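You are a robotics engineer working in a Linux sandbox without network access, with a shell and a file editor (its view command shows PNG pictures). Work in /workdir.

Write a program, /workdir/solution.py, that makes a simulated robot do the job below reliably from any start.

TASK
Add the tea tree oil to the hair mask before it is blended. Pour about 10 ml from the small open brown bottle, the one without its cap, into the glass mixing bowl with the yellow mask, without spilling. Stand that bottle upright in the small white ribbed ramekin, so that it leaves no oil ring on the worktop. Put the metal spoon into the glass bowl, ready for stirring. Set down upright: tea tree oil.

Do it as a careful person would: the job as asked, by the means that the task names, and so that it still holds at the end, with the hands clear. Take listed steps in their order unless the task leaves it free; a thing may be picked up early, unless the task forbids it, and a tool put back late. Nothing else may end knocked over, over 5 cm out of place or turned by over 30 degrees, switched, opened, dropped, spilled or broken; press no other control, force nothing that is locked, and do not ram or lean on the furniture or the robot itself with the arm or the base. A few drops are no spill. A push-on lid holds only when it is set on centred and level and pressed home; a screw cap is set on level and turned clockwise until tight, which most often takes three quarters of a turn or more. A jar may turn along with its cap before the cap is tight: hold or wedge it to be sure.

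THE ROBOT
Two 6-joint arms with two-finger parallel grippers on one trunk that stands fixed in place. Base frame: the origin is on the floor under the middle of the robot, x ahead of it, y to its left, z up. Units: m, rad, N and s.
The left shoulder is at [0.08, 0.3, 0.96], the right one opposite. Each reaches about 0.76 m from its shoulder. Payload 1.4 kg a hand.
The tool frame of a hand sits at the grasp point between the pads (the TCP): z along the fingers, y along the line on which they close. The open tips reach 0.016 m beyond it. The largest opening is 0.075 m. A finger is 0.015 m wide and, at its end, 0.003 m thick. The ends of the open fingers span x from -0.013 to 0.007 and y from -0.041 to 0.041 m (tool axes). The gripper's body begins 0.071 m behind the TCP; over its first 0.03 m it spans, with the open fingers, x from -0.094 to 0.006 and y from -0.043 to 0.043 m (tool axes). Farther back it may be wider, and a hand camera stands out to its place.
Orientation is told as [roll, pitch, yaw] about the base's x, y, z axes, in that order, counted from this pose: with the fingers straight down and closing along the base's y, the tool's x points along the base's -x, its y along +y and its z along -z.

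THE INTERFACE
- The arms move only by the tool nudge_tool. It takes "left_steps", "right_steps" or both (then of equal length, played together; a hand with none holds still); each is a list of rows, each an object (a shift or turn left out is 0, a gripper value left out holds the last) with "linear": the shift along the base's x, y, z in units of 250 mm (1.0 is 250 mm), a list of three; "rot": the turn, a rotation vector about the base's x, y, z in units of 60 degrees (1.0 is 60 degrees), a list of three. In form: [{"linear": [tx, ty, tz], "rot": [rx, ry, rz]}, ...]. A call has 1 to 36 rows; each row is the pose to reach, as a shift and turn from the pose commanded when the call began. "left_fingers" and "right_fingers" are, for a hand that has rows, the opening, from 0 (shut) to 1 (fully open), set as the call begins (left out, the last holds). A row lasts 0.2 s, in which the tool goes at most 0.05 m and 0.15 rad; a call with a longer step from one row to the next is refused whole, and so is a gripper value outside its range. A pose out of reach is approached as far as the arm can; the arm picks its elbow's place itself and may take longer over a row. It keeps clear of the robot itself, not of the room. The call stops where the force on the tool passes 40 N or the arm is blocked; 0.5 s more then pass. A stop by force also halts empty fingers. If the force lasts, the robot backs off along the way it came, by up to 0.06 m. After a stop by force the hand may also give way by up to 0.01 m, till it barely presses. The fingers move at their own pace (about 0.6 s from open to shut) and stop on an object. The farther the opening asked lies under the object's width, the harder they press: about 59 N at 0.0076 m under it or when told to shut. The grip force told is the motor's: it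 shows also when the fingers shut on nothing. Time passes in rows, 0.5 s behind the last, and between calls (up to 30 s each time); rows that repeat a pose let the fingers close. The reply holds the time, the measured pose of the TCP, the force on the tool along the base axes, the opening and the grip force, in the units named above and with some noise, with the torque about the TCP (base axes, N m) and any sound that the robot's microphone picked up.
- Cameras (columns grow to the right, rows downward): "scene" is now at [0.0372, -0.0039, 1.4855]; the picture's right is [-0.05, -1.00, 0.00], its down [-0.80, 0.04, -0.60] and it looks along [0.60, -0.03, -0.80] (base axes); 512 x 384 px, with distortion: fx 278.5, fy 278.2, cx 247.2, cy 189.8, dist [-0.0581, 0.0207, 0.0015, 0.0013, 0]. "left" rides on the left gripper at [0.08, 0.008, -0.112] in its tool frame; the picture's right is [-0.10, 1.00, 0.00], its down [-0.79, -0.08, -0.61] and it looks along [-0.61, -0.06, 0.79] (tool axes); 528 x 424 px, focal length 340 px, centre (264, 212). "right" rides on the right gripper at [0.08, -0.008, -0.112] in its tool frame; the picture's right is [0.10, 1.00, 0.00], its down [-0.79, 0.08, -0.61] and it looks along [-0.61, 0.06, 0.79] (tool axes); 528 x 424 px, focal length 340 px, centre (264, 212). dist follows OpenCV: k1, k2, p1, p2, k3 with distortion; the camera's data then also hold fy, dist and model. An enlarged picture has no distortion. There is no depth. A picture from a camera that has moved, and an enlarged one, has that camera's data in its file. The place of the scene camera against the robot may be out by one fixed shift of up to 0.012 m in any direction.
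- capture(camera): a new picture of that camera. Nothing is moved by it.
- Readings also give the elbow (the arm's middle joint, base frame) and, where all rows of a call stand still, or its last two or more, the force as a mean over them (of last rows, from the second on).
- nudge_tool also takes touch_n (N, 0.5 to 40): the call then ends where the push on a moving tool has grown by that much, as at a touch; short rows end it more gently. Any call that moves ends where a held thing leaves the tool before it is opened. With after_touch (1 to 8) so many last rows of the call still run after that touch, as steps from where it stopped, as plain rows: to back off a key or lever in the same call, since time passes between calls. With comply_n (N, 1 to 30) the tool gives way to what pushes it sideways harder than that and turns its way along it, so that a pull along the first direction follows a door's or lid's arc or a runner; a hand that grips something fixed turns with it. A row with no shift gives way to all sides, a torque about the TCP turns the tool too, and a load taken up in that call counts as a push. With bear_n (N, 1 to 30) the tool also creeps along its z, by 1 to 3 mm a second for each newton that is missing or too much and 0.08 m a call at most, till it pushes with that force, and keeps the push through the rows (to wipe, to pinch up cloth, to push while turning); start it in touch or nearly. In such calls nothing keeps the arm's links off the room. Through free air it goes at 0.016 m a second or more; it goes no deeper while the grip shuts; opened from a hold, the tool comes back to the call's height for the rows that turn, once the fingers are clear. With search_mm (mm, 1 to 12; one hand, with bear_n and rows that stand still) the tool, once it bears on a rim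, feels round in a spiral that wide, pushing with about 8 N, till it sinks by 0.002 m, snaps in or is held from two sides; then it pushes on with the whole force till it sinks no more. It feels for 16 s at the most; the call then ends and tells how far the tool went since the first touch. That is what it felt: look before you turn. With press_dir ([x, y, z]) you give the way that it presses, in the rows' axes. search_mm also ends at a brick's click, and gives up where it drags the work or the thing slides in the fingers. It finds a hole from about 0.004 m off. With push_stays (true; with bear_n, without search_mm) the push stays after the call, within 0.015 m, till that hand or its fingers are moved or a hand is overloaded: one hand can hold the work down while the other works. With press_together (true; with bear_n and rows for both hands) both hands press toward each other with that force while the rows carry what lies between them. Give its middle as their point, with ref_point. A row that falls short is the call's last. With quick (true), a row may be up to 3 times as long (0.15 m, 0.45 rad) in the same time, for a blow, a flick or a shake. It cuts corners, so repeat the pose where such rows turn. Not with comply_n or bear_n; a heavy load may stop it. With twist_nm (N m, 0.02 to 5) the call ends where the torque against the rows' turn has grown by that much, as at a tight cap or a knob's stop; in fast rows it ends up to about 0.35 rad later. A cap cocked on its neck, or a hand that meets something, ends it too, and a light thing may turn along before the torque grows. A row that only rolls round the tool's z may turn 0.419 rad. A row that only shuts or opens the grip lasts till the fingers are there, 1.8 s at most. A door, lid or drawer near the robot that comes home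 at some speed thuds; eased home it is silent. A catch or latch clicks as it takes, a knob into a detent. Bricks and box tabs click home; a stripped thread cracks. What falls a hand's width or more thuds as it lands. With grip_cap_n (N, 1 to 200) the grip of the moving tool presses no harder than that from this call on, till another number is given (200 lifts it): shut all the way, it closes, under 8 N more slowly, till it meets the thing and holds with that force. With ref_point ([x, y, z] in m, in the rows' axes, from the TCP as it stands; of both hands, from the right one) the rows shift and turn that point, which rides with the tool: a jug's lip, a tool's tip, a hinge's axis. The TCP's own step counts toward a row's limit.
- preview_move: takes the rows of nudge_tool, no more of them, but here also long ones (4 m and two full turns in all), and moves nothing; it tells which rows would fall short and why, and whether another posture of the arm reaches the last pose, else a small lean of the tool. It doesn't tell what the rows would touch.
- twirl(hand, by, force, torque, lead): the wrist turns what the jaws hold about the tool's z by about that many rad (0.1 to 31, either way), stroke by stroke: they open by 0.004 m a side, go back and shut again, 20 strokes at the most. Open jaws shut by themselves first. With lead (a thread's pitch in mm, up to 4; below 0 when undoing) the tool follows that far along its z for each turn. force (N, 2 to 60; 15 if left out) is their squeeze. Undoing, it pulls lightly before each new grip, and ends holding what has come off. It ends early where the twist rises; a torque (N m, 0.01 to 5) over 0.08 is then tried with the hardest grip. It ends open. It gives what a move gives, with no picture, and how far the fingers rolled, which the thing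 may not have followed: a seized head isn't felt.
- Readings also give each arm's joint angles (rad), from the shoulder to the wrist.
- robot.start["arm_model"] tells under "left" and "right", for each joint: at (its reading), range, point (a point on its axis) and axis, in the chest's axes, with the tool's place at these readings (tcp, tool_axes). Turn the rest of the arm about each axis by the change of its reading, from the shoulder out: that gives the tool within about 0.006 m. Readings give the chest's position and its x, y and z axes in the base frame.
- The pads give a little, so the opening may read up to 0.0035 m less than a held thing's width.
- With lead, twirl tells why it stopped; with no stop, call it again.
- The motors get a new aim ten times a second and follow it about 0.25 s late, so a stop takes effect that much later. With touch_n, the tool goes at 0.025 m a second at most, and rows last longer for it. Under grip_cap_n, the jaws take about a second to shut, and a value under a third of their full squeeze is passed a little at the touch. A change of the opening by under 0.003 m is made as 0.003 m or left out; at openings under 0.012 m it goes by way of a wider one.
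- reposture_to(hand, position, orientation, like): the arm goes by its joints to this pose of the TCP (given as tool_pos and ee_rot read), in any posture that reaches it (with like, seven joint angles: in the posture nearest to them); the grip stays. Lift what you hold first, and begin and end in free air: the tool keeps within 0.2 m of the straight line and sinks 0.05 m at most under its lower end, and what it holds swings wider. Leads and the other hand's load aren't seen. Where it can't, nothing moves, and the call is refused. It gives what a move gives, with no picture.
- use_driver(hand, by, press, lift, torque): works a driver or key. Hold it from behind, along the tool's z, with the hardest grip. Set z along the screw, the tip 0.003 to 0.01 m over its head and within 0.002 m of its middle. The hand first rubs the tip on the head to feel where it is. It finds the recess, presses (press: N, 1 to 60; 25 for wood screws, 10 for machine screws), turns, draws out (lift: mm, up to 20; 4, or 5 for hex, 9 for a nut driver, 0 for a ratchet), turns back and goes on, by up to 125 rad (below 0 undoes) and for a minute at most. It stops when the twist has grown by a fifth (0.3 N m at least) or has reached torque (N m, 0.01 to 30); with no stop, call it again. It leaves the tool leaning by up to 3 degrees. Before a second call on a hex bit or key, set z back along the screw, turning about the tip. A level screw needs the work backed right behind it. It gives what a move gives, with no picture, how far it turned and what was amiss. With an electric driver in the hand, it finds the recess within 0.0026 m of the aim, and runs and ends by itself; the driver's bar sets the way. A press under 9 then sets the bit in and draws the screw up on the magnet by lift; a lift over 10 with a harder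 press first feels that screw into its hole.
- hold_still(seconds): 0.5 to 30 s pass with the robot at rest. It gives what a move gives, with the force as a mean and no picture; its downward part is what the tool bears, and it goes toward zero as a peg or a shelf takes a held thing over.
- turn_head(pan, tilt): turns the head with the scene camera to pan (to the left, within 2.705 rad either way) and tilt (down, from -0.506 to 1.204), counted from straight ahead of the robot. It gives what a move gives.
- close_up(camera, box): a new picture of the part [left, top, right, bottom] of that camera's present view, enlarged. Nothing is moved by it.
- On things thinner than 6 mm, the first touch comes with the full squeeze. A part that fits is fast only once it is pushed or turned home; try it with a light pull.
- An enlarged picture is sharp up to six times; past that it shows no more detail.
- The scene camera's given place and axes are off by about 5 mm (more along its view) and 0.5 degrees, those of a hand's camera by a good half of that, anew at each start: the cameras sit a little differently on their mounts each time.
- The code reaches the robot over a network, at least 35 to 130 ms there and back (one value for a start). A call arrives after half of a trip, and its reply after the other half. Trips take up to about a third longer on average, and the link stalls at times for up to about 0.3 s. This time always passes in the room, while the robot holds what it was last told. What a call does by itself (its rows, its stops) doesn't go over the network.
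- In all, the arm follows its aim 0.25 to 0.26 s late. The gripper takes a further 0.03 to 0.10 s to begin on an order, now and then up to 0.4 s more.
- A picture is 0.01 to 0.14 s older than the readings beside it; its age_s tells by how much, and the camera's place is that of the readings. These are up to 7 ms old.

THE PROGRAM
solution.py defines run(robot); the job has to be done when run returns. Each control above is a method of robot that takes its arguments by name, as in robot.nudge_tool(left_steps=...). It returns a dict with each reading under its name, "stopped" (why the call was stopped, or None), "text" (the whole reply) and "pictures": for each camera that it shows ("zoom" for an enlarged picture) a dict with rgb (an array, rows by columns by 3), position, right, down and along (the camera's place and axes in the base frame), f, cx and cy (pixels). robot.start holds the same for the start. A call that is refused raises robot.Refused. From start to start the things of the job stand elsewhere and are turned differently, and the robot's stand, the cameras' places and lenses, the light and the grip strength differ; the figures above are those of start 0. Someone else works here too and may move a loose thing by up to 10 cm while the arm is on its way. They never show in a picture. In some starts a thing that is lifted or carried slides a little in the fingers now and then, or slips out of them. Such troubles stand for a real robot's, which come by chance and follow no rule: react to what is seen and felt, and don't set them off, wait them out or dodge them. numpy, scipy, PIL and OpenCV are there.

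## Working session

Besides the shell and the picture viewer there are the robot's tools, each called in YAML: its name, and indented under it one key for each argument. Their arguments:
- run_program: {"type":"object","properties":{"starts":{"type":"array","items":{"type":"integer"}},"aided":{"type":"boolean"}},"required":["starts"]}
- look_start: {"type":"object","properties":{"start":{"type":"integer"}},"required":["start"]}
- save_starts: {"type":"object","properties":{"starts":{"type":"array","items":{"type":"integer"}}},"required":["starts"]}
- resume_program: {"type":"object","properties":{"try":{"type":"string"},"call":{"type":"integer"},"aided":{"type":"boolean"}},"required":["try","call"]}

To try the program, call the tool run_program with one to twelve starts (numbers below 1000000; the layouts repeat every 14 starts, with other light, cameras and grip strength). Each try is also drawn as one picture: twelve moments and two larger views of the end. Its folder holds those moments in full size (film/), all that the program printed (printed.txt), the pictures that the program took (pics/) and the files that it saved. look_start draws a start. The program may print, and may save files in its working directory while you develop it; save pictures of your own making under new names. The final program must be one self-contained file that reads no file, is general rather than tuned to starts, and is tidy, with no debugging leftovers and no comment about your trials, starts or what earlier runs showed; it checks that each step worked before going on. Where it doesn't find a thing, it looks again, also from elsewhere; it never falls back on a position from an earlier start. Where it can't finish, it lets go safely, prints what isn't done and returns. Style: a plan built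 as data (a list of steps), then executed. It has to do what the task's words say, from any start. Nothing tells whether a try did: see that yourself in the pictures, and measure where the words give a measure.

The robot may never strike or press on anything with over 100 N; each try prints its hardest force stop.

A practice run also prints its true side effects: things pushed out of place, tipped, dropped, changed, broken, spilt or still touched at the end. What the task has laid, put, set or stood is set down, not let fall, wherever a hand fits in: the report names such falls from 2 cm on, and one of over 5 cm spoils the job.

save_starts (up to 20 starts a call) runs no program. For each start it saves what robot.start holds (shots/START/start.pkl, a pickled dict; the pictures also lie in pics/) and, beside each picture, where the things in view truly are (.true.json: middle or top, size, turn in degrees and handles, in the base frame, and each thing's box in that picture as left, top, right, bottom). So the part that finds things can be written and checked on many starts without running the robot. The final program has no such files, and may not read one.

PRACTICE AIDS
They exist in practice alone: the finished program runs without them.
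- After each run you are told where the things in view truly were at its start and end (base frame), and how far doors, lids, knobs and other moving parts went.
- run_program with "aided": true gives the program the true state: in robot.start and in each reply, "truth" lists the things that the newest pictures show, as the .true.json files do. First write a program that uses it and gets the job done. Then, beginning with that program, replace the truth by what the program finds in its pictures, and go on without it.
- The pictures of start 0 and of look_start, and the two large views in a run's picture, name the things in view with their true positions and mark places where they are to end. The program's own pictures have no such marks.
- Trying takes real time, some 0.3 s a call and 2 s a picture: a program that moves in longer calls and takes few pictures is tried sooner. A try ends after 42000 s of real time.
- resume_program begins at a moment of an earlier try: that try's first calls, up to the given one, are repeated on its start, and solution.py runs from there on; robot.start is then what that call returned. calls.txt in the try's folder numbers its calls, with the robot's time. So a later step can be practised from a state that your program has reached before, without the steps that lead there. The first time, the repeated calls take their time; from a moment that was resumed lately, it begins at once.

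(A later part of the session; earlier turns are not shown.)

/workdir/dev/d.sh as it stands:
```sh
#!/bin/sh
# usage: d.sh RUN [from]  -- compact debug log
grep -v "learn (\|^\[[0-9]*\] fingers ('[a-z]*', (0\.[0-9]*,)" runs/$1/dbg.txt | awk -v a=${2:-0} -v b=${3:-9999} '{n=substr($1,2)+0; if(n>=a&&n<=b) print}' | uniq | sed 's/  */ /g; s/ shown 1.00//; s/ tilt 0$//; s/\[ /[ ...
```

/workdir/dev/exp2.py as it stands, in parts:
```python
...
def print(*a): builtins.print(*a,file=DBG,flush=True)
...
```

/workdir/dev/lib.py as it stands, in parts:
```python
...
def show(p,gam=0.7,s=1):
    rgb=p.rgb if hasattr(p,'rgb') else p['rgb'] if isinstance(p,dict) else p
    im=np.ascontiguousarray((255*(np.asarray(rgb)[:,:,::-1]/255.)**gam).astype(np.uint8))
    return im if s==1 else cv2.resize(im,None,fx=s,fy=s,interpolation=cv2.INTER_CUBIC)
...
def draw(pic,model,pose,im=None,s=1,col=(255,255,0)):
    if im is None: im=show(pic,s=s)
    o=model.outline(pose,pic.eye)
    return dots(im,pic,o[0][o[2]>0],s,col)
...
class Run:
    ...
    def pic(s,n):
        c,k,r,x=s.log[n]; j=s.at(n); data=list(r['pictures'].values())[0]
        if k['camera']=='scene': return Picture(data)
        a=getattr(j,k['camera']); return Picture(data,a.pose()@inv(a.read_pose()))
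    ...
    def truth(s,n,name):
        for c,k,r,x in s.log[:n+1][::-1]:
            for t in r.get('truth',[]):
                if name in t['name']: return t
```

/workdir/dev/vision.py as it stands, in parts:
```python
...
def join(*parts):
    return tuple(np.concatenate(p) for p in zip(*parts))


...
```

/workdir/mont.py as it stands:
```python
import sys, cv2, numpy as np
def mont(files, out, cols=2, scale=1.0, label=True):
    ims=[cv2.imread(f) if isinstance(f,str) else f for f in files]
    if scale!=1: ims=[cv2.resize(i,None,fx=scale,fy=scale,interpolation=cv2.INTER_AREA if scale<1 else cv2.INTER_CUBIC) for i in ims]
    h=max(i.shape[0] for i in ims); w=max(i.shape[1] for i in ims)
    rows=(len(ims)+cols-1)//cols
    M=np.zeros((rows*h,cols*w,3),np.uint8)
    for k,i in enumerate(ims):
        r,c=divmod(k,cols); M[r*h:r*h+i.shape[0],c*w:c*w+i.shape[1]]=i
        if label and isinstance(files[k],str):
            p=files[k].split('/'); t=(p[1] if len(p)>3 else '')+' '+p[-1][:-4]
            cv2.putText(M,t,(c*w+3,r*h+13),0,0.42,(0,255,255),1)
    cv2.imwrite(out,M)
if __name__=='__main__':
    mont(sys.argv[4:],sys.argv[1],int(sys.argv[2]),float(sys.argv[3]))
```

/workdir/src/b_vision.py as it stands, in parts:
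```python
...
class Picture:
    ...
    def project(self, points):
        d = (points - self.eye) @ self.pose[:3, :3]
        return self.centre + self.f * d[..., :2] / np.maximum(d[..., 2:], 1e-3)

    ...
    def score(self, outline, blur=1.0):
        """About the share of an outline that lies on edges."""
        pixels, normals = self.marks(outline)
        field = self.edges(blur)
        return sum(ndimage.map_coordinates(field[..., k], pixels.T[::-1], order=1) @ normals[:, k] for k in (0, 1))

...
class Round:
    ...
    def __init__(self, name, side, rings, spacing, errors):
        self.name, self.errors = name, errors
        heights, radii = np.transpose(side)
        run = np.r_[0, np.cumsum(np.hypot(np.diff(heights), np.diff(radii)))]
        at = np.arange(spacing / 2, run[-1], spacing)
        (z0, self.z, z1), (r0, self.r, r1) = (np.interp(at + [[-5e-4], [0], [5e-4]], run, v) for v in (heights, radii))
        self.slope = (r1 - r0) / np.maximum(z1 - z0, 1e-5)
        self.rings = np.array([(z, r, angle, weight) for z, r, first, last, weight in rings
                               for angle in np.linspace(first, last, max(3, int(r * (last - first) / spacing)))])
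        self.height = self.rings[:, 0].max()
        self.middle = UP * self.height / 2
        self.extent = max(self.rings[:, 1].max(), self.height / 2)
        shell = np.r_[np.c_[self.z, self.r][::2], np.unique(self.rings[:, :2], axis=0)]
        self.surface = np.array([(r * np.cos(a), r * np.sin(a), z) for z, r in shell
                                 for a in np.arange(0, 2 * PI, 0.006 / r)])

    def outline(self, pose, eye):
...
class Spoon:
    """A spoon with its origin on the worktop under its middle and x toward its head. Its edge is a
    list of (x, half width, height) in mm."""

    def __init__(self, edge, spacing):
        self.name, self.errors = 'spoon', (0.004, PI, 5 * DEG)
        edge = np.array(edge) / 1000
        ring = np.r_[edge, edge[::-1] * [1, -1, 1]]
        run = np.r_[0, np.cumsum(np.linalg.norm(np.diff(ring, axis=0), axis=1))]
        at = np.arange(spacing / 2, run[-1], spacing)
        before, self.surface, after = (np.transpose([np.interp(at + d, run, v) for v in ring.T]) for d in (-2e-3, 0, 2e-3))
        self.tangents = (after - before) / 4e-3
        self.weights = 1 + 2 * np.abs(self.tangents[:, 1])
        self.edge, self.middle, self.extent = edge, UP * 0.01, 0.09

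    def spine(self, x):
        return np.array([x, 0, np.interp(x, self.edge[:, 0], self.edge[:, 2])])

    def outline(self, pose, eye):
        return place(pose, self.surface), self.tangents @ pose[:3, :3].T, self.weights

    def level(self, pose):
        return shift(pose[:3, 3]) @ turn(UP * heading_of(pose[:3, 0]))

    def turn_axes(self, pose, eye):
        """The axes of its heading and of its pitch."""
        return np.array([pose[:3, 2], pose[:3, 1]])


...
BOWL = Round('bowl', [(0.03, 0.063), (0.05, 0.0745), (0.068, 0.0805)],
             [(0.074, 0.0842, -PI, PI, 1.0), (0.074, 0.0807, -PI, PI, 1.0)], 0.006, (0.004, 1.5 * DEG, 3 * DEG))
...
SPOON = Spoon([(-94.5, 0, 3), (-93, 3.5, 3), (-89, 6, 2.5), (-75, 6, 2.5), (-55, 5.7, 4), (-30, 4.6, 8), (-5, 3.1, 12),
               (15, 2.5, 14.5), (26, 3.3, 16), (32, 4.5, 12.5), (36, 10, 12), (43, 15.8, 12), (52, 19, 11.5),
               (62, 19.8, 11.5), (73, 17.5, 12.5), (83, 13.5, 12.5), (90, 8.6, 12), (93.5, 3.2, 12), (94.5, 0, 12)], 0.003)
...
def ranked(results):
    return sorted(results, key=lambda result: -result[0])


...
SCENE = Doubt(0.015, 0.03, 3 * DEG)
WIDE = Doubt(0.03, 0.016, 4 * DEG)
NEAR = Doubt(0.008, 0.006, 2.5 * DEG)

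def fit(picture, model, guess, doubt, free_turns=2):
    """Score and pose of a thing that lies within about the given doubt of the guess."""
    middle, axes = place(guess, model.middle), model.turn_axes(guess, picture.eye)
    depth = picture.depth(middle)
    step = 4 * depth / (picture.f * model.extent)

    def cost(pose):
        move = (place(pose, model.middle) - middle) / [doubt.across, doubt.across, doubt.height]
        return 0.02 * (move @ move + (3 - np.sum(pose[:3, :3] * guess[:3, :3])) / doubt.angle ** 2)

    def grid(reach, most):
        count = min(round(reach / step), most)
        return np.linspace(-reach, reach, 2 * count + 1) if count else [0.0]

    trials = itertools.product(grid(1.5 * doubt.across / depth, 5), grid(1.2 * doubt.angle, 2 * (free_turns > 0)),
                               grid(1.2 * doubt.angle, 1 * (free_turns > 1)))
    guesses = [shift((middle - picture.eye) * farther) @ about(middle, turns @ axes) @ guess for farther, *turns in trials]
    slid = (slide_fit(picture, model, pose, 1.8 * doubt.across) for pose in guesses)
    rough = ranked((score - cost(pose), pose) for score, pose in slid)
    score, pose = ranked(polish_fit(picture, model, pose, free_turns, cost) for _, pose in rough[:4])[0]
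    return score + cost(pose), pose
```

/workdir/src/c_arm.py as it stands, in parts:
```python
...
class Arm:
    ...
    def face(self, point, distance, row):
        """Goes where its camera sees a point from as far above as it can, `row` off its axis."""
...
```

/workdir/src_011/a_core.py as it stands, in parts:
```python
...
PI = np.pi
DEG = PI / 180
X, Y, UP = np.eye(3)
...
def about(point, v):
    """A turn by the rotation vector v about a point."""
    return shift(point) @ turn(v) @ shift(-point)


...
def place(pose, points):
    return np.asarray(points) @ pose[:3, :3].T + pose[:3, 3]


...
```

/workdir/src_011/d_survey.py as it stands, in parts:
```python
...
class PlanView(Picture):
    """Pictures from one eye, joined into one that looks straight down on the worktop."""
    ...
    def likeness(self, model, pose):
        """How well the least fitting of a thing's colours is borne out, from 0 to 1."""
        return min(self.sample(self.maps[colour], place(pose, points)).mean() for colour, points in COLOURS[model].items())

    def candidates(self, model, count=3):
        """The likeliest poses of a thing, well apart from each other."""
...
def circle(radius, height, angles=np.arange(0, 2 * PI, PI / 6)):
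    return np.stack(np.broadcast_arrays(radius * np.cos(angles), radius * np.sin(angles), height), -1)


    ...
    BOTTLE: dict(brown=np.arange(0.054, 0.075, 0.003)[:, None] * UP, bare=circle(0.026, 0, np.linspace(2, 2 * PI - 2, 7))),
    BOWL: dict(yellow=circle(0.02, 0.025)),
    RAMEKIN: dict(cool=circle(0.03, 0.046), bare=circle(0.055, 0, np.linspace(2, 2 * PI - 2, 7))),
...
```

```bash
cd /workdir; dev/d.sh 013_start25 | grep -v "level.*None" | awk '!/fit/ || /shown/ || /tilt/ || /spoon/ || /bottle/' | cut -c1-170
```

```text
[0] STEP look over the worktop with the hands clear t=0
[10] fit bottle 0.68 d [5.4 0.4 -5.3] rot [0. 0. 0.] err [2.3 0.2 -5.4]
[10] STEP pick up the open bottle t=13
[16] bowl check 0.51 [-0. 0.] 0.51 [-0. 0.]
[18] fit bottle 0.69 d [1.5 4.4 -4.3] rot [0. 2. 0.] err [3.7 4.6 -4.4]
[18] best bring the hand there 0.27 -32.0
[20] fit bottle 0.78 d [-0.4 -0. 1.3] rot [-0.5 -0.1 -0. ] err [4.2 7.3 0.5]
[22] fit bottle 0.71 d [-2.8 1.3 0.9] rot [-0.3 -0.7 -0. ] err [1.3 9.3 0.8]
[25] fit bottle 0.59 d [-0.3 -0.3 -0.7] rot [-0. -0.5 -0. ] err [0.6 9.4 -0.8]
[28] fingers ('left', (0, 40), 0.0307)
[29] grip [0.455, 0.047, 0.94] -175.0 -> [0.457, 0.049, 0.94] -173.0 1
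[31] stopped stopped in row 5 (left hand): the held thing left the tool; the commanded pose is now the measured one
[31] TROUBLE Trouble('the bottle slipped out of the fingers') [('take_bottle', 883), ('rise', 551), ('move', 486), ('follow', 459), ('check_grip', 501)]
[31] STEP look over the worktop with the hands clear t=53
[42] fit bottle 0.67 d [6.6 1.3 -6.3] rot [0. 0. 0.] err [2.7 0.3 -6.4]
[42] STEP pick up the open bottle t=64
[48] bowl check 0.50 [-0. 0.] 0.50 [-0. 0.]
[50] fit bottle 0.70 d [1.9 6.7 -3.6] rot [0.9 1.2 -0. ] err [4.6 7. -3.7]
[50] best bring the hand there 0.27 -31.0
[52] fit bottle 0.77 d [-0.5 0.4 0.6] rot [-0.3 -0.1 -0. ] err [3.6 7.3 -0.1]
[54] fit bottle 0.71 d [-3.5 1.7 0.9] rot [-0.4 -0.8 -0. ] err [0.4 9.4 0.8]
[57] fit bottle 0.61 d [-1.3 -1.5 -0.8] rot [0.1 -0.1 0. ] err [-1.4 8.1 -0.8]
[61] fingers ('left', (0, 40), 0.0302)
[62] grip [0.453, 0.052, 0.94] -169.0 -> [0.453, 0.053, 0.94] -169.0 0
[65] fit bottle 0.65 d [-0.4 0.7 0.6] rot [-0.3 0.2 -0. ] err [-0.4 7.5 -0.1] tilt 2
[65] held [-7.5 0. 6.2] pitch -0.0 believed tilt 1.6
[65] STEP read the level of the oil t=105
[68] fit bottle 0.69 d [-1.2 -2.9 -5. ] rot [6.5 -1.6 0. ] err [5.4 8.4 -0.7] tilt 6
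[68] held [-5.1 0. 11.6] pitch 6.7 believed tilt 6.2
[68] level 47.5 conf 821.5 28.350000000000012
[68] STEP pour 10 ml into the bowl t=114
[68] best pour into the bowl 0.26 [-156, 50, array([-8.3, 8.7, -0. ])]
[70] bowl check 0.44 [-1.4 0. ] 0.44 [-1.4 0. ]
[71] mask [0. 8. 0.]
[72] fit bottle 0.64 d [-0.6 -0. 0.2] rot [0.2 -0.3 0.1] err [0.9 7.9 1.6] tilt 57
[72] held [-5.6 0. 11.2] pitch 0.2 believed tilt 57.0
[77] tip aim 80.6 got 80.7
[81] fit bottle 0.69 d [-0.6 -0.7 -0.5] rot [1. 0.3 0. ] err [5.5 8. -1.2] tilt 1
[81] held [-5.5 0. 12.2] pitch 0.9 believed tilt 0.8
[83] fit bottle 0.40 d [-5.7 -3.4 20.6] rot [-1. -1.6 -0. ] err [-3.7 5.6 13.5] tilt 1
[83] level 36.8 conf 405.6 21.68437500000001
[85] level 36.8 conf 405.6 21.68437500000001
[87] bowl check 0.46 [-1.4 0. ] 0.46 [-1.4 0. ]
[88] mask [0. 8. 0.]
[89] fit bottle 0.67 d [-0.7 0.8 0.3] rot [0.2 -0.5 -0.1] err [1.7 7.1 1.3] tilt 57
[89] held [-5.4 0. 11.1] pitch 0.1 believed tilt 56.8
[94] tip aim 83.5 got 83.5
[98] fit bottle 0.67 d [-0.9 -2. -1.8] rot [3.3 -0.8 0. ] err [5.2 9. -0.7] tilt 5
[98] held [-4.9 0. 13.8] pitch 3.4 believed tilt 4.1
[100] fit bottle 0.36 d [-6.7 -4.9 19.5] rot [-0.3 -0.5 -0. ] err [-2.7 6.1 13.4] tilt 5
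[100] level 30.8 conf 454.5 17.82937500000001
[102] level 30.8 conf 454.5 17.82937500000001
[102] STEP stand the bottle in the ramekin t=215
[104] fit ramekin 0.61 shown 0.91 d [2.2 3.5 -3.2] rot [0.6 2.9 0. ] err [1.9 10.3 -3. ]
[105] fit bottle 0.61 d [-0.6 1.3 -0.1] rot [0.6 1. -0.2] err [6.7 7.2 1.8] tilt 40
[105] held [-4. 0. 13.4] pitch 1.1 believed tilt 37.5
[105] best bring the hand there -0.54 -14.0
[107] fit ramekin 0.47 shown 0.57 d [-2.6 -1.7 4.4] rot [0.3 -3.2 -0. ] err [8.4 6.5 4.9]
[109] fit ramekin 0.51 shown 0.68 d [-4.8 -0.2 -0.7] rot [-0.3 -3.3 -0. ] err [3.6 6.3 4.2]
[117] lower 28.7/1.8N/937 9.6/0.8N/918 4.9/2.3N/913 1.7/1.6N/910 -0.9/3.8N/908 -1.0/2.9N/908 -1.6/2.6N/908 -1.3/-1.8N/908 lateral [4.2 -1.8]
[120] release [0.469, 0.189, 0.948] 1 -> [0.469, 0.19, 0.948] 0 believed [0.467, 0.196, 0.952]
[121] STEP look over the worktop with the hands clear t=249
[131] fit bottle 0.68 d [15.8 -3.1 0.6] rot [0. 0. 0.] err [-5.6 -3.5 3.9]
[132] fit spoon 0.19 d [2.4 -1.4 0.6] rot [0.6 0.1 -0.6] err [68.8 227.5 54.2]
[133] fit spoon 0.72 d [-2.5 1.5 4.8] rot [0. 0. -2.1] err [-6.8 5.1 5.8]
[133] STEP pick up the spoon t=258
[137] bowl check 0.67 [-0. 0.] 0.67 [-0. 0.]
[139] fit spoon 0.68 d [3.5 -5.6 5.5] rot [-0. 0.1 1.2] err [-3.3 -0.5 6.5]
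[139] best move the spoon 0.80 [0.57, 0.0, -0.82]
[140] MOVED spoon [0.397, -0.309, 0.909] [0.447, -0.348, 0.909] 33.0 34.0
[141] fit spoon 0.17 d [12.8 -1.2 7.1] rot [1.2 -1.9 -3.2] err [-40.9 37.7 10.4]
[141] TROUBLE Trouble('the spoon is no longer where it was') [('take_spoon', 1026), ('sight', 825), ('spot', 820)]
[141] STEP look over the worktop with the hands clear t=284
[151] fit bottle 0.69 d [15.7 -3.2 0.7] rot [0. 0. 0.] err [-5.6 -3.5 3.9]
[152] fit spoon 0.20 d [1.8 -0.9 0.1] rot [0.1 0.1 -0.2] err [18.2 267. 53.7]
[153] fit spoon 0.70 d [-0.8 0.6 0.3] rot [0. 0. -1.1] err [-5.1 3.3 1.3]
[153] STEP pick up the spoon t=295
[157] bowl check 0.66 [-0. 0.] 0.66 [-0. 0.]
[159] fit spoon 0.71 d [3.8 -4.5 0.7] rot [0.3 -0.4 0.9] err [-1.3 -1.1 1.7]
[159] best move the spoon 0.80 [0.57, 0.0, -0.82]
[161] fit spoon 0.76 d [-0.3 1.6 -4.7] rot [-0.1 0.2 0.6] err [-1.6 0.4 -3.4]
[163] fit spoon 0.54 shown 0.86 d [1.1 -2.6 1.2] rot [0.5 -0.7 0.4] err [-3.2 -1.9 1.1]
[173] lower 20.9/-0.1N 11.9/1.8N 9.5/1.0N 7.2/1.4N 5.1/2.4N 1.3/1.4N -3.0/2.5N -3.4/5.3N -3.6/7.6N -3.4/5.5N lateral [0.4 -0.3]
[175] fingers ('right', (0, 25), 0.0063)
[176] grip [0.447, -0.348, 0.909] 34.0 -> [0.448, -0.35, 0.909] 36.0 12
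[177] MOVED spoon [0.448, -0.35, 0.909] [0.444, -0.349, 0.915] 36.0 36.0
[178] stopped stopped in row 7 (right hand): the held thing left the tool; the commanded pose is now the measured one
[178] MOVED spoon [0.444, -0.349, 0.915] [0.424, -0.364, 0.909] 36.0 38.0
[178] TROUBLE Trouble('the spoon slipped out of the fingers') [('take_spoon', 1032), ('rise', 551), ('move', 486), ('follow', 459), ('check_grip', 501)]
[178] STEP look over the worktop with the hands clear t=346
[188] fit bottle 0.68 d [15.9 -3.1 0.5] rot [0. 0. 0.] err [-5.4 -3.4 3.7]
[189] fit spoon 0.17 d [1.8 0.3 0. ] rot [-0.1 0. -0.1] err [38.2 284.9 53.6] tilt 17
[190] fit spoon 0.55 d [-1.5 -1.9 2.5] rot [0. 0. -2.1] err [-7.8 8. 3.5] tilt 17
[191] fit spoon 0.40 d [2.7 5.5 -19.4] rot [0. 0. 3.2] err [300.2 -116.6 -18.4] tilt 17
[191] STEP pick up the spoon t=356
[195] bowl check 0.66 [-0. 0.] 0.66 [-0. 0.]
[197] fit spoon 0.57 d [1.2 -6.4 1.4] rot [0.2 -0.2 0.3] err [-6.5 1.6 2.4] tilt 17
[197] best move the spoon 0.80 [0.57, 0.0, -0.82]
[199] fit spoon 0.58 d [3.9 -0.6 -1.2] rot [0.5 -0.6 -0.7] err [-3.1 1.1 0.4] tilt 17
[201] fit spoon 0.41 shown 0.87 d [2.4 -1.3 2.8] rot [-0.1 0.1 0.8] err [-1. -0.2 3.6] tilt 17
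[211] lower 19.7/1.7N 13.7/1.9N 10.5/2.3N 7.5/1.6N 4.5/2.2N 0.3/3.3N -3.2/2.2N -4.3/6.6N -4.5/6.6N -4.3/4.9N lateral [0.8 -0.3]
[213] fingers ('right', (0, 25), 0.0065)
[214] grip [0.424, -0.364, 0.909] 38.0 -> [0.426, -0.366, 0.909] 40.0 18
[215] MOVED spoon [0.426, -0.366, 0.909] [0.423, -0.365, 0.915] 40.0 40.0
[216] STEP lay the spoon in the bowl t=408
[216] best lay the spoon in the bowl 0.49 [0.23, 0.12, -0.97]
[218] bowl check 0.50 [-0. 0.] 0.50 [-0. 0.]
[220] bowl check 0.47 [-0. -1.4] 0.47 [-0. -1.4]
[224] release [0.412, -0.127, 0.964] 28 -> [0.411, -0.126, 0.955] 32 believed [0.411, -0.125, 0.958]
[225] STEP look over the worktop with the hands clear t=423
[234] fit bottle 0.68 d [15.7 -3.3 0.9] rot [0. 0. 0.] err [-5.5 -3.5 4. ]
[235] fit spoon 0.54 d [-0.5 1.3 0.9] rot [0.3 0.1 0.4] err [-11. 1.6 9.6] tilt 32
```

```bash
cd /workdir; for s in 27 29; do echo == $s; dev/d.sh 013_start$s | awk '/lay the spoon in/{f=1} f' | head -24 | cut -c1-170; done; for s in 27 29 31 33 34; do echo == $s; dev/d.sh 013_start$s | grep "held\|level.*[0-9]$\|tip\|lower\|release\|grip\|MOVED\|mask" | cut -c1-170 | cut -d' ' -f2- | uniq | tr '\n' ';'; echo; done
```

```text
== 27
[125] STEP lay the spoon in the bowl t=235
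[125] best lay the spoon in the bowl 0.53 [0.63, 0.32, -0.71]
[127] bowl check 0.58 [-1.4 0. ] 0.58 [-1.4 0. ]
[129] bowl check 0.51 [-2.7 0. ] 0.51 [-2.7 0. ]
[133] release [0.626, -0.029, 0.965] 24 -> [0.613, -0.035, 0.955] 37 believed [0.614, -0.02, 0.96]
[134] STEP look over the worktop with the hands clear t=253
[142] fit ramekin 0.91 d [-11.5 -8. 12.2] rot [0. 0. 0.] err [-10.4 -9.1 12. ]
[148] fit ramekin 0.90 d [-12.7 -7.5 13. ] rot [0. 0. 0.] err [-8.7 -8.5 12.8]
[154] fit ramekin 0.91 d [-9.6 -7.9 10.7] rot [0. 0. 0.] err [-11.4 -9. 10.5]
[160] fit ramekin 0.90 d [-12. -8.7 13. ] rot [0. 0. 0.] err [-10.8 -9.8 12.7]
[160] TROUBLE Trouble('not found: bowl') [('survey', 799)]
[160] STEP look over the worktop with the hands clear t=273
[167] fit ramekin 0.90 d [-11.5 -8.2 12.3] rot [0. 0. 0.] err [-10.4 -9.3 12. ]
[173] fit ramekin 0.89 d [-12.5 -7.5 12.8] rot [0. 0. 0.] err [-8.5 -8.5 12.5]
[179] fit ramekin 0.90 d [-10.1 -6.9 11.5] rot [0. 0. 0.] err [-11.9 -9.4 11.2]
[185] fit ramekin 0.90 d [-11.5 -8.1 12.1] rot [0. 0. 0.] err [-10.4 -9.2 11.9]
[185] TROUBLE Trouble('not found: bowl') [('survey', 799)]
[185] STEP look over the worktop with the hands clear t=284
[191] fit ramekin 0.91 d [-11.6 -8. 12.2] rot [0. 0. 0.] err [-10.5 -9. 11.9]
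[197] fit ramekin 0.89 d [-12.5 -7.5 12.7] rot [0. 0. 0.] err [-8.5 -8.5 12.5]
[203] fit ramekin 0.91 d [-10.5 -7.2 11.7] rot [0. 0. 0.] err [-12.3 -9.7 11.4]
[209] fit ramekin 0.90 d [-11.4 -8.3 12.3] rot [0. 0. 0.] err [-10.3 -9.3 12. ]
[209] TROUBLE Trouble('not found: bowl') [('survey', 799)]
[209] STEP look over the worktop with the hands clear t=296
== 29
[120] STEP lay the spoon in the bowl t=230
[120] best lay the spoon in the bowl 0.59 [0.59, 0.31, -0.74]
[122] bowl check 0.53 [-1.4 -0. ] 0.53 [-1.4 -0. ]
[124] bowl check 0.51 [-1.4 1.4] 0.51 [-1.4 1.4]
[128] release [0.598, -0.018, 0.966] 34 -> [0.589, -0.028, 0.954] 33 believed [0.595, -0.021, 0.96]
[129] STEP look over the worktop with the hands clear t=248
[137] fit ramekin 0.84 d [-6.2 -4.3 7.6] rot [0. 0. 0.] err [-11.7 -5.6 7.3]
[143] fit ramekin 0.84 d [-7.7 -4.9 9.5] rot [0. 0. 0.] err [-11.8 -6.3 9.3]
[149] fit ramekin 0.84 d [-6.1 -6.3 8.3] rot [0. 0. 0.] err [-13.1 -6.2 8. ]
[155] fit ramekin 0.83 d [-4.7 -3.9 6.2] rot [0. 0. 0.] err [-11.7 -5.3 5.9]
[155] TROUBLE Trouble('not found: bowl') [('survey', 799)]
[155] STEP look over the worktop with the hands clear t=268
[161] fit ramekin 0.84 d [-6.5 -4.4 7.9] rot [0. 0. 0.] err [-12. -5.8 7.6]
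[167] fit ramekin 0.85 d [-7.6 -4.9 9.4] rot [0. 0. 0.] err [-11.7 -6.2 9.1]
[173] fit bowl 0.75 d [19.5 -38.9 6.4] rot [0. 0. 0.] err [-13.1 -0.2 6.4]
[174] fit ramekin 0.83 d [-5.7 -4.6 7.6] rot [0. 0. 0.] err [-12.6 -5.9 7.3]
[175] fit bottle 0.68 d [16.1 0.6 -1.3] rot [0. 0. 0.] err [-11.5 -5.3 6.2]
[176] fit spoon 0.47 d [0.7 0.4 -0.5] rot [0.2 0.2 -0.5] err [-12.4 -2.5 2.9] tilt 33
== 27
MOVED tea tree oil bottle [0.665, 0.232, 0.94] [0.664, 0.228, 0.94] 136.0 134.0;grip [0.665, 0.232, 0.94] 136.0 -> [0.664, 0.228, 0.94] 134.0 0;held [-7.5 0. 8.1] pitch 0.3 believed tilt 0.7;STEP read the level of the oil t=64;held [-9.5 0. 9.7] pitch -0.3 believed tilt 1.2;level 49.0 conf 1008.3 29.10000000000001;mask [0. 4. 0.];held [-9.2 0. 8.7] pitch 0.5 believed tilt 57.3;tip aim 80.0 got 80.0;held [-9.1 0. 9.9] pitch 0.3 believed tilt 0.9;level 37.3 conf 113.8 22.00562500000001;mask [0. 4. 0.];held [-9.4 0. 8.7] pitch 0.4 believed tilt 57.0;tip aim 82.4 got 82.3;held [-9.2 0. 10.1] pitch 0.4 believed tilt 0.9;level 33.3 conf 172.3 19.43562500000001;held [-7.7 0. 8. ] pitch -0.1 believed tilt 23.6;lower 27.7/1.8N/937 11.2/1.1N/921 5.4/0.1N/915 2.6/1.0N/912 -1.3/1.2N/908 -1.8/1.5N/908 -2.1/2.6N/907 -1.9/1.0N/907 lateral [3.6 1.1];release [0.595, 0.355, 0.949] 3 -> [0.597, 0.355, 0.948] 0 believed [0.602, 0.366, 0.943];lower 19.6/0.7N 10.7/1.8N 7.1/-1.8N 5.2/0.7N 1.9/-0.1N -0.3/1.4N -5.7/1.9N -6.0/4.0N -6.4/7.4N -6.0/1.2N lateral [-0.9 0.3];grip [0.548, -0.289, 0.909] 152.0 -> [0.548, -0.29, 0.909] 151.0 4;release [0.626, -0.029, 0.965] 24 -> [0.613, -0.035, 0.955] 37 believed [0.614, -0.02, 0.96];
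== 29
grip [0.594, 0.123, 0.94] 15.0 -> [0.593, 0.12, 0.94] 16.0 0;MOVED tea tree oil bottle [0.593, 0.12, 0.94] [0.588, 0.122, 0.943] 16.0 16.0;held [-7.9 -0. 6.3] pitch -0.4 believed tilt 1.3;STEP read the level of the oil t=60;held [-8.6 -0. 6.8] pitch -0.5 believed tilt 1.0;level 48.8 conf 936.4 28.975000000000012;mask [4. 12. 0.];held [-9. -0. 6.6] pitch -0.1 believed tilt 57.5;tip aim 80.1 got 79.9;held [-9.2 -0. 8.4] pitch 0.9 believed tilt 0.6;level 40.0 conf 345.4 23.77250000000001;mask [0. 12. 0.];held [-9.1 -0. 6.2] pitch 0.0 believed tilt 57.2;tip aim 83.9 got 84.4;held [-9. -0. 7.1] pitch -0.8 believed tilt 0.8;level 31.5 conf 368.1 18.31125000000001;held [-7.5 -0. 6.1] pitch -0.9 believed tilt 28.8;lower 27.9/2.1N/937 11.1/3.7N/921 8.2/2.9N/918 2.3/2.2N/912 -1.0/1.5N/909 -1.8/2.8N/908 -2.0/2.6N/908 -1.7/-0.2N/908 lateral [5.4 1. ];release [0.538, 0.339, 0.948] 1 -> [0.539, 0.34, 0.948] 0 believed [0.534, 0.338, 0.945];lower 20.2/0.7N 9.4/1.2N 4.1/1.2N 1.6/-0.4N -0.4/1.4N -3.7/1.1N -5.5/4.0N -5.6/6.8N -5.5/2.9N lateral [0.1 -0.4];grip [0.46, -0.304, 0.909] 175.0 -> [0.46, -0.306, 0.909] 174.0 11;release [0.598, -0.018, 0.966] 34 -> [0.589, -0.028, 0.954] 33 believed [0.595, -0.021, 0.96];
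== 31
grip [0.604, 0.054, 0.94] 4.0 -> [0.603, 0.053, 0.94] 5.0 0;held [-9.7 0. 6.1] pitch -0.0 believed tilt 0.1;STEP read the level of the oil t=60;held [-10.1 0. 6.7] pitch -0.4 believed tilt 0.5;level 49.0 conf 1024.9 29.10000000000001;mask [0. 20. 0.];held [-9.7 0. 6.2] pitch -0.2 believed tilt 57.5;tip aim 80.0 got 80.3;held [-10. 0. 6.9] pitch -0.3 believed tilt 0.3;level 35.8 conf 365.6 21.041875000000008;mask [-4. 20. 0.];held [-9.4 0. 5.5] pitch -0.1 believed tilt 57.1;tip aim 81.9 got 82.1;held [-9.8 0. 6.9] pitch -0.2 believed tilt 0.6;level 31.5 conf 381.2 18.31125000000001;held [-9.4 0. 6.7] pitch -0.4 believed tilt 27.8;lower 27.5/1.0N/938 9.7/1.5N/920 5.5/2.3N/916 2.6/2.2N/913 -2.3/1.9N/908 -2.3/2.7N/908 -2.7/3.0N/908 -2.5/-0.4N/908 lateral [4.6 0.4];release [0.438, 0.289, 0.948] 2 -> [0.44, 0.289, 0.948] 0 believed [0.426, 0.291, 0.947];lower 17.3/-1.2N 7.8/1.3N 4.6/1.0N 2.0/2.1N 1.8/4.6N 1.6/7.0N 2.1/2.8N lateral [-0.1 0.1];grip [0.483, -0.329, 0.909] -177.0 -> [0.483, -0.328, 0.909] -176.0 4;release [0.538, -0.095, 0.965] 34 -> [0.52, -0.104, 0.954] 37 believed [0.539, -0.094, 0.969];
== 33
MOVED tea tree oil bottle [0.449, 0.103, 0.94] [0.45, 0.108, 0.94] 64.0 65.0;grip [0.449, 0.103, 0.94] 64.0 -> [0.45, 0.108, 0.94] 65.0 1;held [-8.3 -0. 5.6] pitch 0.5 believed tilt 1.4;STEP read the level of the oil t=54;held [-7.9 -0. 4.6] pitch -1.4 believed tilt 0.4;level 49.3 conf 992.8 29.191666666666677;mask [8. 4. 0.];held [-6.8 -0. 5.8] pitch -0.9 believed tilt 57.0;tip aim 79.9 got 79.8;held [-7.7 -0. 4. ] pitch 1.2 believed tilt 0.3;level 38.3 conf 505.0 22.64812500000001;mask [4. 4. 0.];held [-7.7 -0. 5.7] pitch -0.3 believed tilt 57.3;tip aim 82.7 got 82.5;held [-7.9 -0. 4.6] pitch -0.1 believed tilt 0.7;level 35.0 conf 445.6 20.56000000000001;mask [8.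 4. 0.];held [-6.9 -0. 5.3] pitch 0.4 believed tilt 57.4;tip aim 83.7 got 83.4;held [-7.9 -0. 4.1] pitch 1.0 believed tilt 0.5;level 30.5 conf 462.3 17.668750000000006;held [-8.9 -0. 6.1] pitch -1.4 believed tilt 29.0;lower 27.0/2.0N/936 10.5/2.6N/920 5.7/1.3N/915 2.4/1.1N/911 -1.2/1.2N/908 -1.7/2.3N/908 -1.7/3.4N/908 -1.6/0.4N/908 lateral [3.8 1.6];release [0.509, 0.35, 0.948] 2 -> [0.51, 0.35, 0.948] 0 believed [0.511, 0.366, 0.945];lower 21.1/0.9N 12.3/1.7N 10.2/1.4N 7.6/2.4N 4.7/2.4N 1.0/1.6N -2.3/3.0N -2.5/5.6N -2.8/6.7N -2.5/2.7N lateral [1. 0.4];grip [0.481, -0.355, 0.909] 5.0 -> [0.481, -0.357, 0.909] 7.0 14;MOVED spoon [0.481, -0.357, 0.909] [0.475, -0.356, 0.911] 7.0 7.0;release [0.393, -0.125, 0.96] 29 -> [0.399, -0.121, 0.956] 34 believed [0.405, -0.122, 0.964];
== 34
grip [0.558, 0.137, 0.94] -126.0 -> [0.559, 0.14, 0.94] -123.0 0;MOVED tea tree oil bottle [0.559, 0.14, 0.94] [0.554, 0.141, 0.942] -123.0 -123.0;held [-5.9 0. 6.6] pitch 0.5 believed tilt 1.8;STEP read the level of the oil t=61;held [-5.5 0. 5.5] pitch 0.2 believed tilt 0.6;level 48.8 conf 944.1 28.975000000000012;mask [-4. 8. 0.];held [-5.1 0. 6.8] pitch 0.3 believed tilt 56.5;tip aim 80.1 got 80.2;held [-5.4 0. 5.5] pitch 0.0 believed tilt 0.9;level 39.0 conf 441.1 23.13000000000001;mask [-4. 8. 0.];held [-5.3 0. 6.9] pitch 0.1 believed tilt 56.3;tip aim 83.7 got 84.0;held [-5.1 0. 5.8] pitch 0.1 believed tilt 1.0;level 33.5 conf 552.3 19.59625000000001;held [-6.3 0. 6.5] pitch 0.5 believed tilt 29.0;lower 27.6/2.2N/936 9.7/1.2N/919 6.4/2.3N/916 1.9/1.7N/911 -0.9/2.3N/908 -1.0/2.8N/908 -1.2/3.2N/908 -1.0/1.4N/908 lateral [4.2 -0.3];release [0.532, 0.271, 0.948] 1 -> [0.533, 0.27, 0.948] 0 believed [0.53, 0.273, 0.948];lower 19.5/0.8N 12.9/1.5N 10.3/1.0N 7.3/0.8N 5.4/1.2N 1.4/1.7N -0.6/5.1N -0.8/6.9N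 -1.1/8.8N -0.9/7.0N lateral [0.4 -0.8];grip [0.462, -0.311, 0.909] -13.0 -> [0.462, -0.314, 0.909] -10.0 14;MOVED spoon [0.462, -0.314, 0.909] [0.456, -0.313, 0.912] -10.0 -10.0;MOVED glass mixing bowl [0.456, -0.069, 0.937] [0.453, -0.071, 0.941] -79.0 -79.0;MOVED glass mixing bowl [0.453, -0.071, 0.941] [0.456, -0.069, 0.937] -79.0 -79.0;MOVED spoon [0.416, -0.086, 0.955] [0.423, -0.081, 0.954] 30.0 29.0;release [0.416, -0.086, 0.955] 31 -> [0.423, -0.081, 0.954] 32 believed [0.418, -0.082, 0.959];
```

```bash
cd /workdir; cat > dev/w6.py <<'P'
from lib import *
def plans(r):
    out=[]
    for n,(c,k,rep,x) in enumerate(r.log):
        if c=='turn_head' and n+4<len(r.log): out.append((n,[n+2,n+3,n+4]))
    return out
if __name__=='__main__':
  ims=[]
  for a in sys.argv[1:]:
    rn,i=a.split(':'); r=Run(rn); n,ns=plans(r)[int(i)]
    plan=PlanView([r.pic(k) for k in ns]); t=r.truth(n+6,'glass mixing')
    c=plan.candidates(BOWL); print(rn,n,t['centre'],[(p[:2,3].round(3).tolist(),round(plan.likeness(BOWL,p),2),round(plan.score(BOWL.outline(p,plan.eye),2.0),2)) for p in c])
    im=draw(plan,BOWL,c[0],show(plan.rgb.clip(0,255))); u,v=plan.project(np.array(t['centre'])).astype(int)
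    m=im.copy(); m[plan.maps['yellow']]=(0,0,255)
    ims+= [cv2.resize(x[max(v-110,0):v+70,u-90:u+90],None,fx=2,fy=2) for x in (im,m)]
  mont(ims,'tmp/a.png',4,1)
P
python3 dev/w6.py 013_start27:2 013_start29:2 013_start31:2 013_start34:2
```

```text
013_start27 137 [0.583, -0.055, 0.937] [([0.582, -0.062], np.float64(0.42), np.float64(0.53)), ([0.544, -0.023], np.float64(0.33), np.float64(0.26)), ([0.629, -0.411], np.float64(0.42), np.float64(0.07))]
013_start29 132 [0.557, -0.041, 0.937] [([0.552, -0.043], np.float64(0.42), np.float64(0.53)), ([0.519, -0.002], np.float64(0.5), np.float64(0.16)), ([0.524, -0.058], np.float64(0.42), np.float64(0.15))]
013_start31 132 [0.488, -0.12, 0.937] [([0.49, -0.122], np.float64(0.58), np.float64(0.56)), ([0.38, 0.3], np.float64(0.0), np.float64(0.23)), ([0.538, -0.4], np.float64(0.42), np.float64(0.07))]
013_start34 143 [0.456, -0.069, 0.937] [([0.452, -0.082], np.float64(0.67), np.float64(0.53)), ([0.432, -0.045], np.float64(0.67), np.float64(0.2)), ([0.416, -0.118], np.float64(0.42), np.float64(0.14))]
```

View /workdir/tmp/a.png

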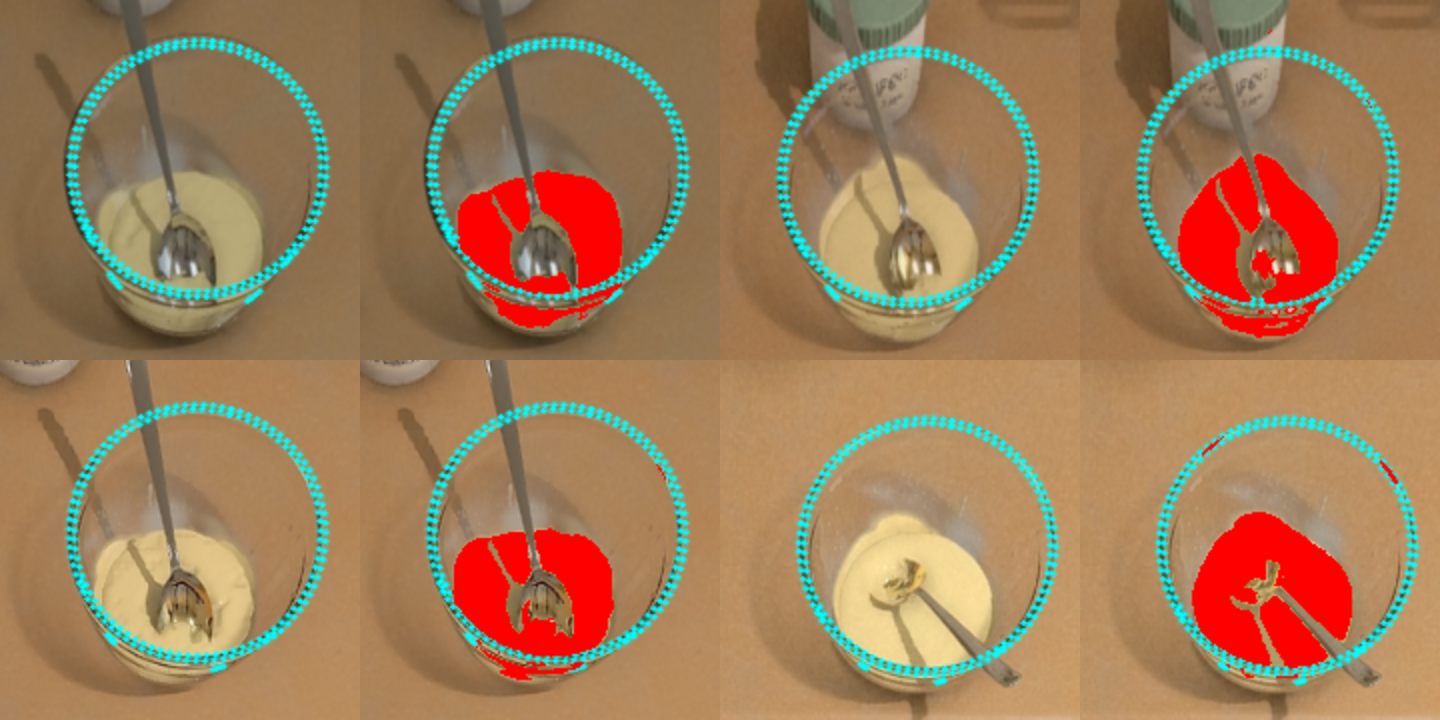

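```bash
cd /workdir; python3 - <<'P'
s=open('src/d_survey.py').read()
s=s.replace("BOWL: dict(yellow=circle(0.02, 0.025)),","BOWL: dict(yellow=circle(0.033, 0.025)),")
open('src/d_survey.py','w').write(s)
s=open('src/b_vision.py').read()
s=s.replace('''    list of (x, half width, height) in mm."""

    def __init__(self, edge, spacing):
        self.name, self.errors = 'spoon', (0.004, PI, 5 * DEG)
        edge = np.array(edge) / 1000
        ring = np.r_[edge, edge[::-1] * [1, -1, 1]]
''','''    list of (x, half width, height) in mm. Its variants lie rolled to a side or on their face."""

    def __init__(self, edge, spacing, roll=0.0):
        self.name, self.errors = 'spoon', (0.004, PI, 5 * DEG)
        self.variants = [self] + [Spoon(edge, spacing, angle * DEG) for angle in (-15, 15, 180) if not roll]
        edge = np.array(edge) / 1000
        ring = place(about(UP * 0.01, X * roll), np.r_[edge, edge[::-1] * [1, -1, 1]])
''')
s=s.replace("self.name, self.errors = name, errors","self.name, self.errors, self.variants = name, errors, [self]")
s=s.replace('''def fit(picture, model, guess, doubt, free_turns=2):
    """Score and pose of a thing that lies within about the given doubt of the guess."""
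''','''def fit(picture, model, guess, doubt, free_turns=2):
    """Score and pose of a thing that lies within about the given doubt of the guess."""
    return ranked(fit_variant(picture, variant, guess, doubt, free_turns) for variant in model.variants)[0]


def fit_variant(picture, model, guess, doubt, free_turns):
''')
open('src/b_vision.py','w').write(s)
P
cat > dev/w7.py <<'P'
from lib import *
np.set_printoptions(precision=1)
for rn in sys.argv[1:]:
    r=Run(rn); print(rn)
    for n,name,pp,g,f,sc in r.fits:
        if name!='spoon' or abs(g[2,0])>0.2: continue
        c,k,rep,x=r.log[n]; pic=r.pic(n)
        d,ft=(SCENE,1) if k['camera']=='scene' else (WIDE,2) if c=='capture' else (NEAR,2)
        t=r.truth(n,'spoon'); res=[fit_variant(pic,v,g,d,ft) for v in SPOON.variants]; s,p=ranked(res)[0]
        e=lambda q:(place(q,SPOON.middle)-t['centre'])*1000
        print(n,k['camera'][:2],'tilt',t['tilt'],' '.join('%.2f'%a for a,_ in res),e(f),e(p))
P
python3 dev/w7.py 013_start25 012_start7 012_start9 012_start4 013_start34;  python3 dev/w6.py 013_start27:2 013_start29:2 013_start31:2 013_start34:2 | sed 's/np.float64//g'
```

```text
013_start25
133 sc tilt 0 0.72 0.59 0.51 0.49 [-6.8  5.1  5.8] [-6.8  5.1  5.8]
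139 ri tilt 0 0.68 0.58 0.53 0.56 [-3.3 -0.5  6.5] [-3.3 -0.5  6.5]
141 ri tilt 0 0.17 0.16 0.11 0.10 [-40.9  37.7  10.4] [-40.9  37.7  10.4]
153 sc tilt 0 0.70 0.58 0.54 0.55 [-5.1  3.3  1.3] [-5.1  3.3  1.3]
159 ri tilt 0 0.71 0.66 0.54 0.64 [-1.3 -1.1  1.7] [-1.3 -1.1  1.7]
161 ri tilt 0 0.76 0.55 0.57 0.71 [-1.6  0.4 -3.4] [-1.6  0.4 -3.4]
163 ri tilt 0 0.54 0.43 0.47 0.46 [-3.2 -1.9  1.1] [-3.2 -1.9  1.1]
190 sc tilt 17 0.55 0.51 0.70 0.43 [-7.8  8.   3.5] [-4.3  3.4  1.7]
191 sc tilt 17 0.40 0.39 0.44 0.41 [ 300.2 -116.6  -18.4] [ 296.4 -114.4  -14.7]
197 ri tilt 17 0.57 0.55 0.66 0.61 [-6.5  1.6  2.4] [-1.8 -0.7  1.1]
199 ri tilt 17 0.58 0.58 0.76 0.56 [-3.1  1.1  0.4] [-3.1  1.5 -1.6]
201 ri tilt 17 0.41 0.50 0.56 0.48 [-1.  -0.2  3.6] [-1.4  0.2  0.2]
012_start7
91 sc tilt 0 0.78 0.61 0.58 0.72 [ 6.9  6.6 14.3] [ 6.9  6.6 14.3]
97 ri tilt 0 0.71 0.61 0.56 0.57 [-7.  -4.2  3.4] [-7.  -4.2  3.4]
99 ri tilt 14 0.12 0.12 0.09 0.11 [-3.4 90.9  0.5] [-4.2 91.3  1.8]
111 sc tilt 14 0.66 0.81 0.59 0.69 [13.2  2.2  6.6] [ 9.8  6.2 12.8]
117 ri tilt 14 0.59 0.71 0.49 0.53 [ 7.  -6.1 -3.1] [-1.9 -0.1  2.2]
119 ri tilt 14 0.55 0.75 0.53 0.51 [ 9.9 -1.3 -1.4] [ 8.9 -1.8  0.6]
121 ri tilt 14 0.37 0.59 0.42 0.38 [11.1  4.7 -7.2] [12.   1.3  2.6]
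143 sc tilt 17 0.64 0.56 0.79 0.58 [13.   0.   3.9] [ 4.2  8.3 16.3]
149 ri tilt 17 0.70 0.59 0.70 0.66 [ 5.5 -3.9 -7.7] [ 1.1 -3.4 -1.4]
151 ri tilt 17 0.70 0.55 0.69 0.67 [13.5 -3.2 -2.4] [13.5 -3.2 -2.4]
153 ri tilt 17 0.44 0.43 0.64 0.41 [13.3  0.8 -2.6] [16.5 -1.5  7.5]
012_start9
109 sc tilt 0 0.81 0.75 0.70 0.58 [ 5.7 11.   4. ] [ 5.7 11.   4. ]
115 ri tilt 0 0.72 0.68 0.57 0.64 [-2.9 -0.8 -1.3] [-2.9 -0.8 -1.3]
117 ri tilt 4 0.15 0.15 0.14 0.24 [-24.9  96.2   0.7] [-43.4  85.1   1.3]
129 sc tilt 4 0.86 0.73 0.68 0.60 [ 4.8 12.   5.6] [ 4.8 12.   5.6]
135 ri tilt 4 0.76 0.66 0.60 0.61 [-5.8 -3.2 -1.6] [-5.8 -3.2 -1.6]
137 ri tilt 4 0.72 0.63 0.66 0.53 [-7.9 -0.5  1.1] [-7.9 -0.5  1.1]
139 ri tilt 4 0.62 0.49 0.55 0.42 [-8.3  2.5  1.6] [-8.3  2.5  1.6]
012_start4
101 sc tilt 0 0.79 0.70 0.58 0.58 [-2.5 -5.9  7.1] [-2.5 -5.9  7.1]
107 ri tilt 0 0.72 0.58 0.54 0.62 [5.6 9.  3.2] [5.6 9.  3.2]
109 ri tilt 0 0.81 0.62 0.55 0.72 [11.4  7.2  0.8] [11.4  7.2  0.8]
111 ri tilt 0 0.57 0.45 0.42 0.43 [17.1  2.6  3.9] [17.1  2.6  3.9]
013_start34
106 sc tilt 0 0.79 0.67 0.54 0.62 [ -2.4 -12.9   1.8] [ -2.4 -12.9   1.8]
112 ri tilt 0 0.64 0.56 0.53 0.54 [-1.3  5.7 -3.9] [-1.3  5.7 -3.9]
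114 ri tilt 0 0.72 0.54 0.56 0.64 [-2.7  8.2  6.3] [-2.7  8.2  6.3]
116 ri tilt 0 0.53 0.45 0.36 0.42 [6.3 4.8 1.5] [6.3 4.8 1.5]
013_start27 137 [0.583, -0.055, 0.937] [([0.582, -0.062], (0.83), (0.53)), ([0.544, -0.023], (0.25), (0.26)), ([0.604, -0.118], (0.33), (0.1))]
013_start29 132 [0.557, -0.041, 0.937] [([0.552, -0.043], (0.83), (0.53)), ([0.524, -0.058], (0.5), (0.15)), ([0.502, 0.281], (0.0), (0.27))]
013_start31 132 [0.488, -0.12, 0.937] [([0.49, -0.119], (1.0), (0.56)), ([0.418, -0.129], (0.33), (0.12)), ([0.38, 0.3], (0.0), (0.23))]
013_start34 143 [0.456, -0.069, 0.937] [([0.452, -0.082], (0.92), (0.53)), ([0.432, -0.045], (0.5), (0.2)), ([0.416, -0.118], (0.33), (0.14))]
```

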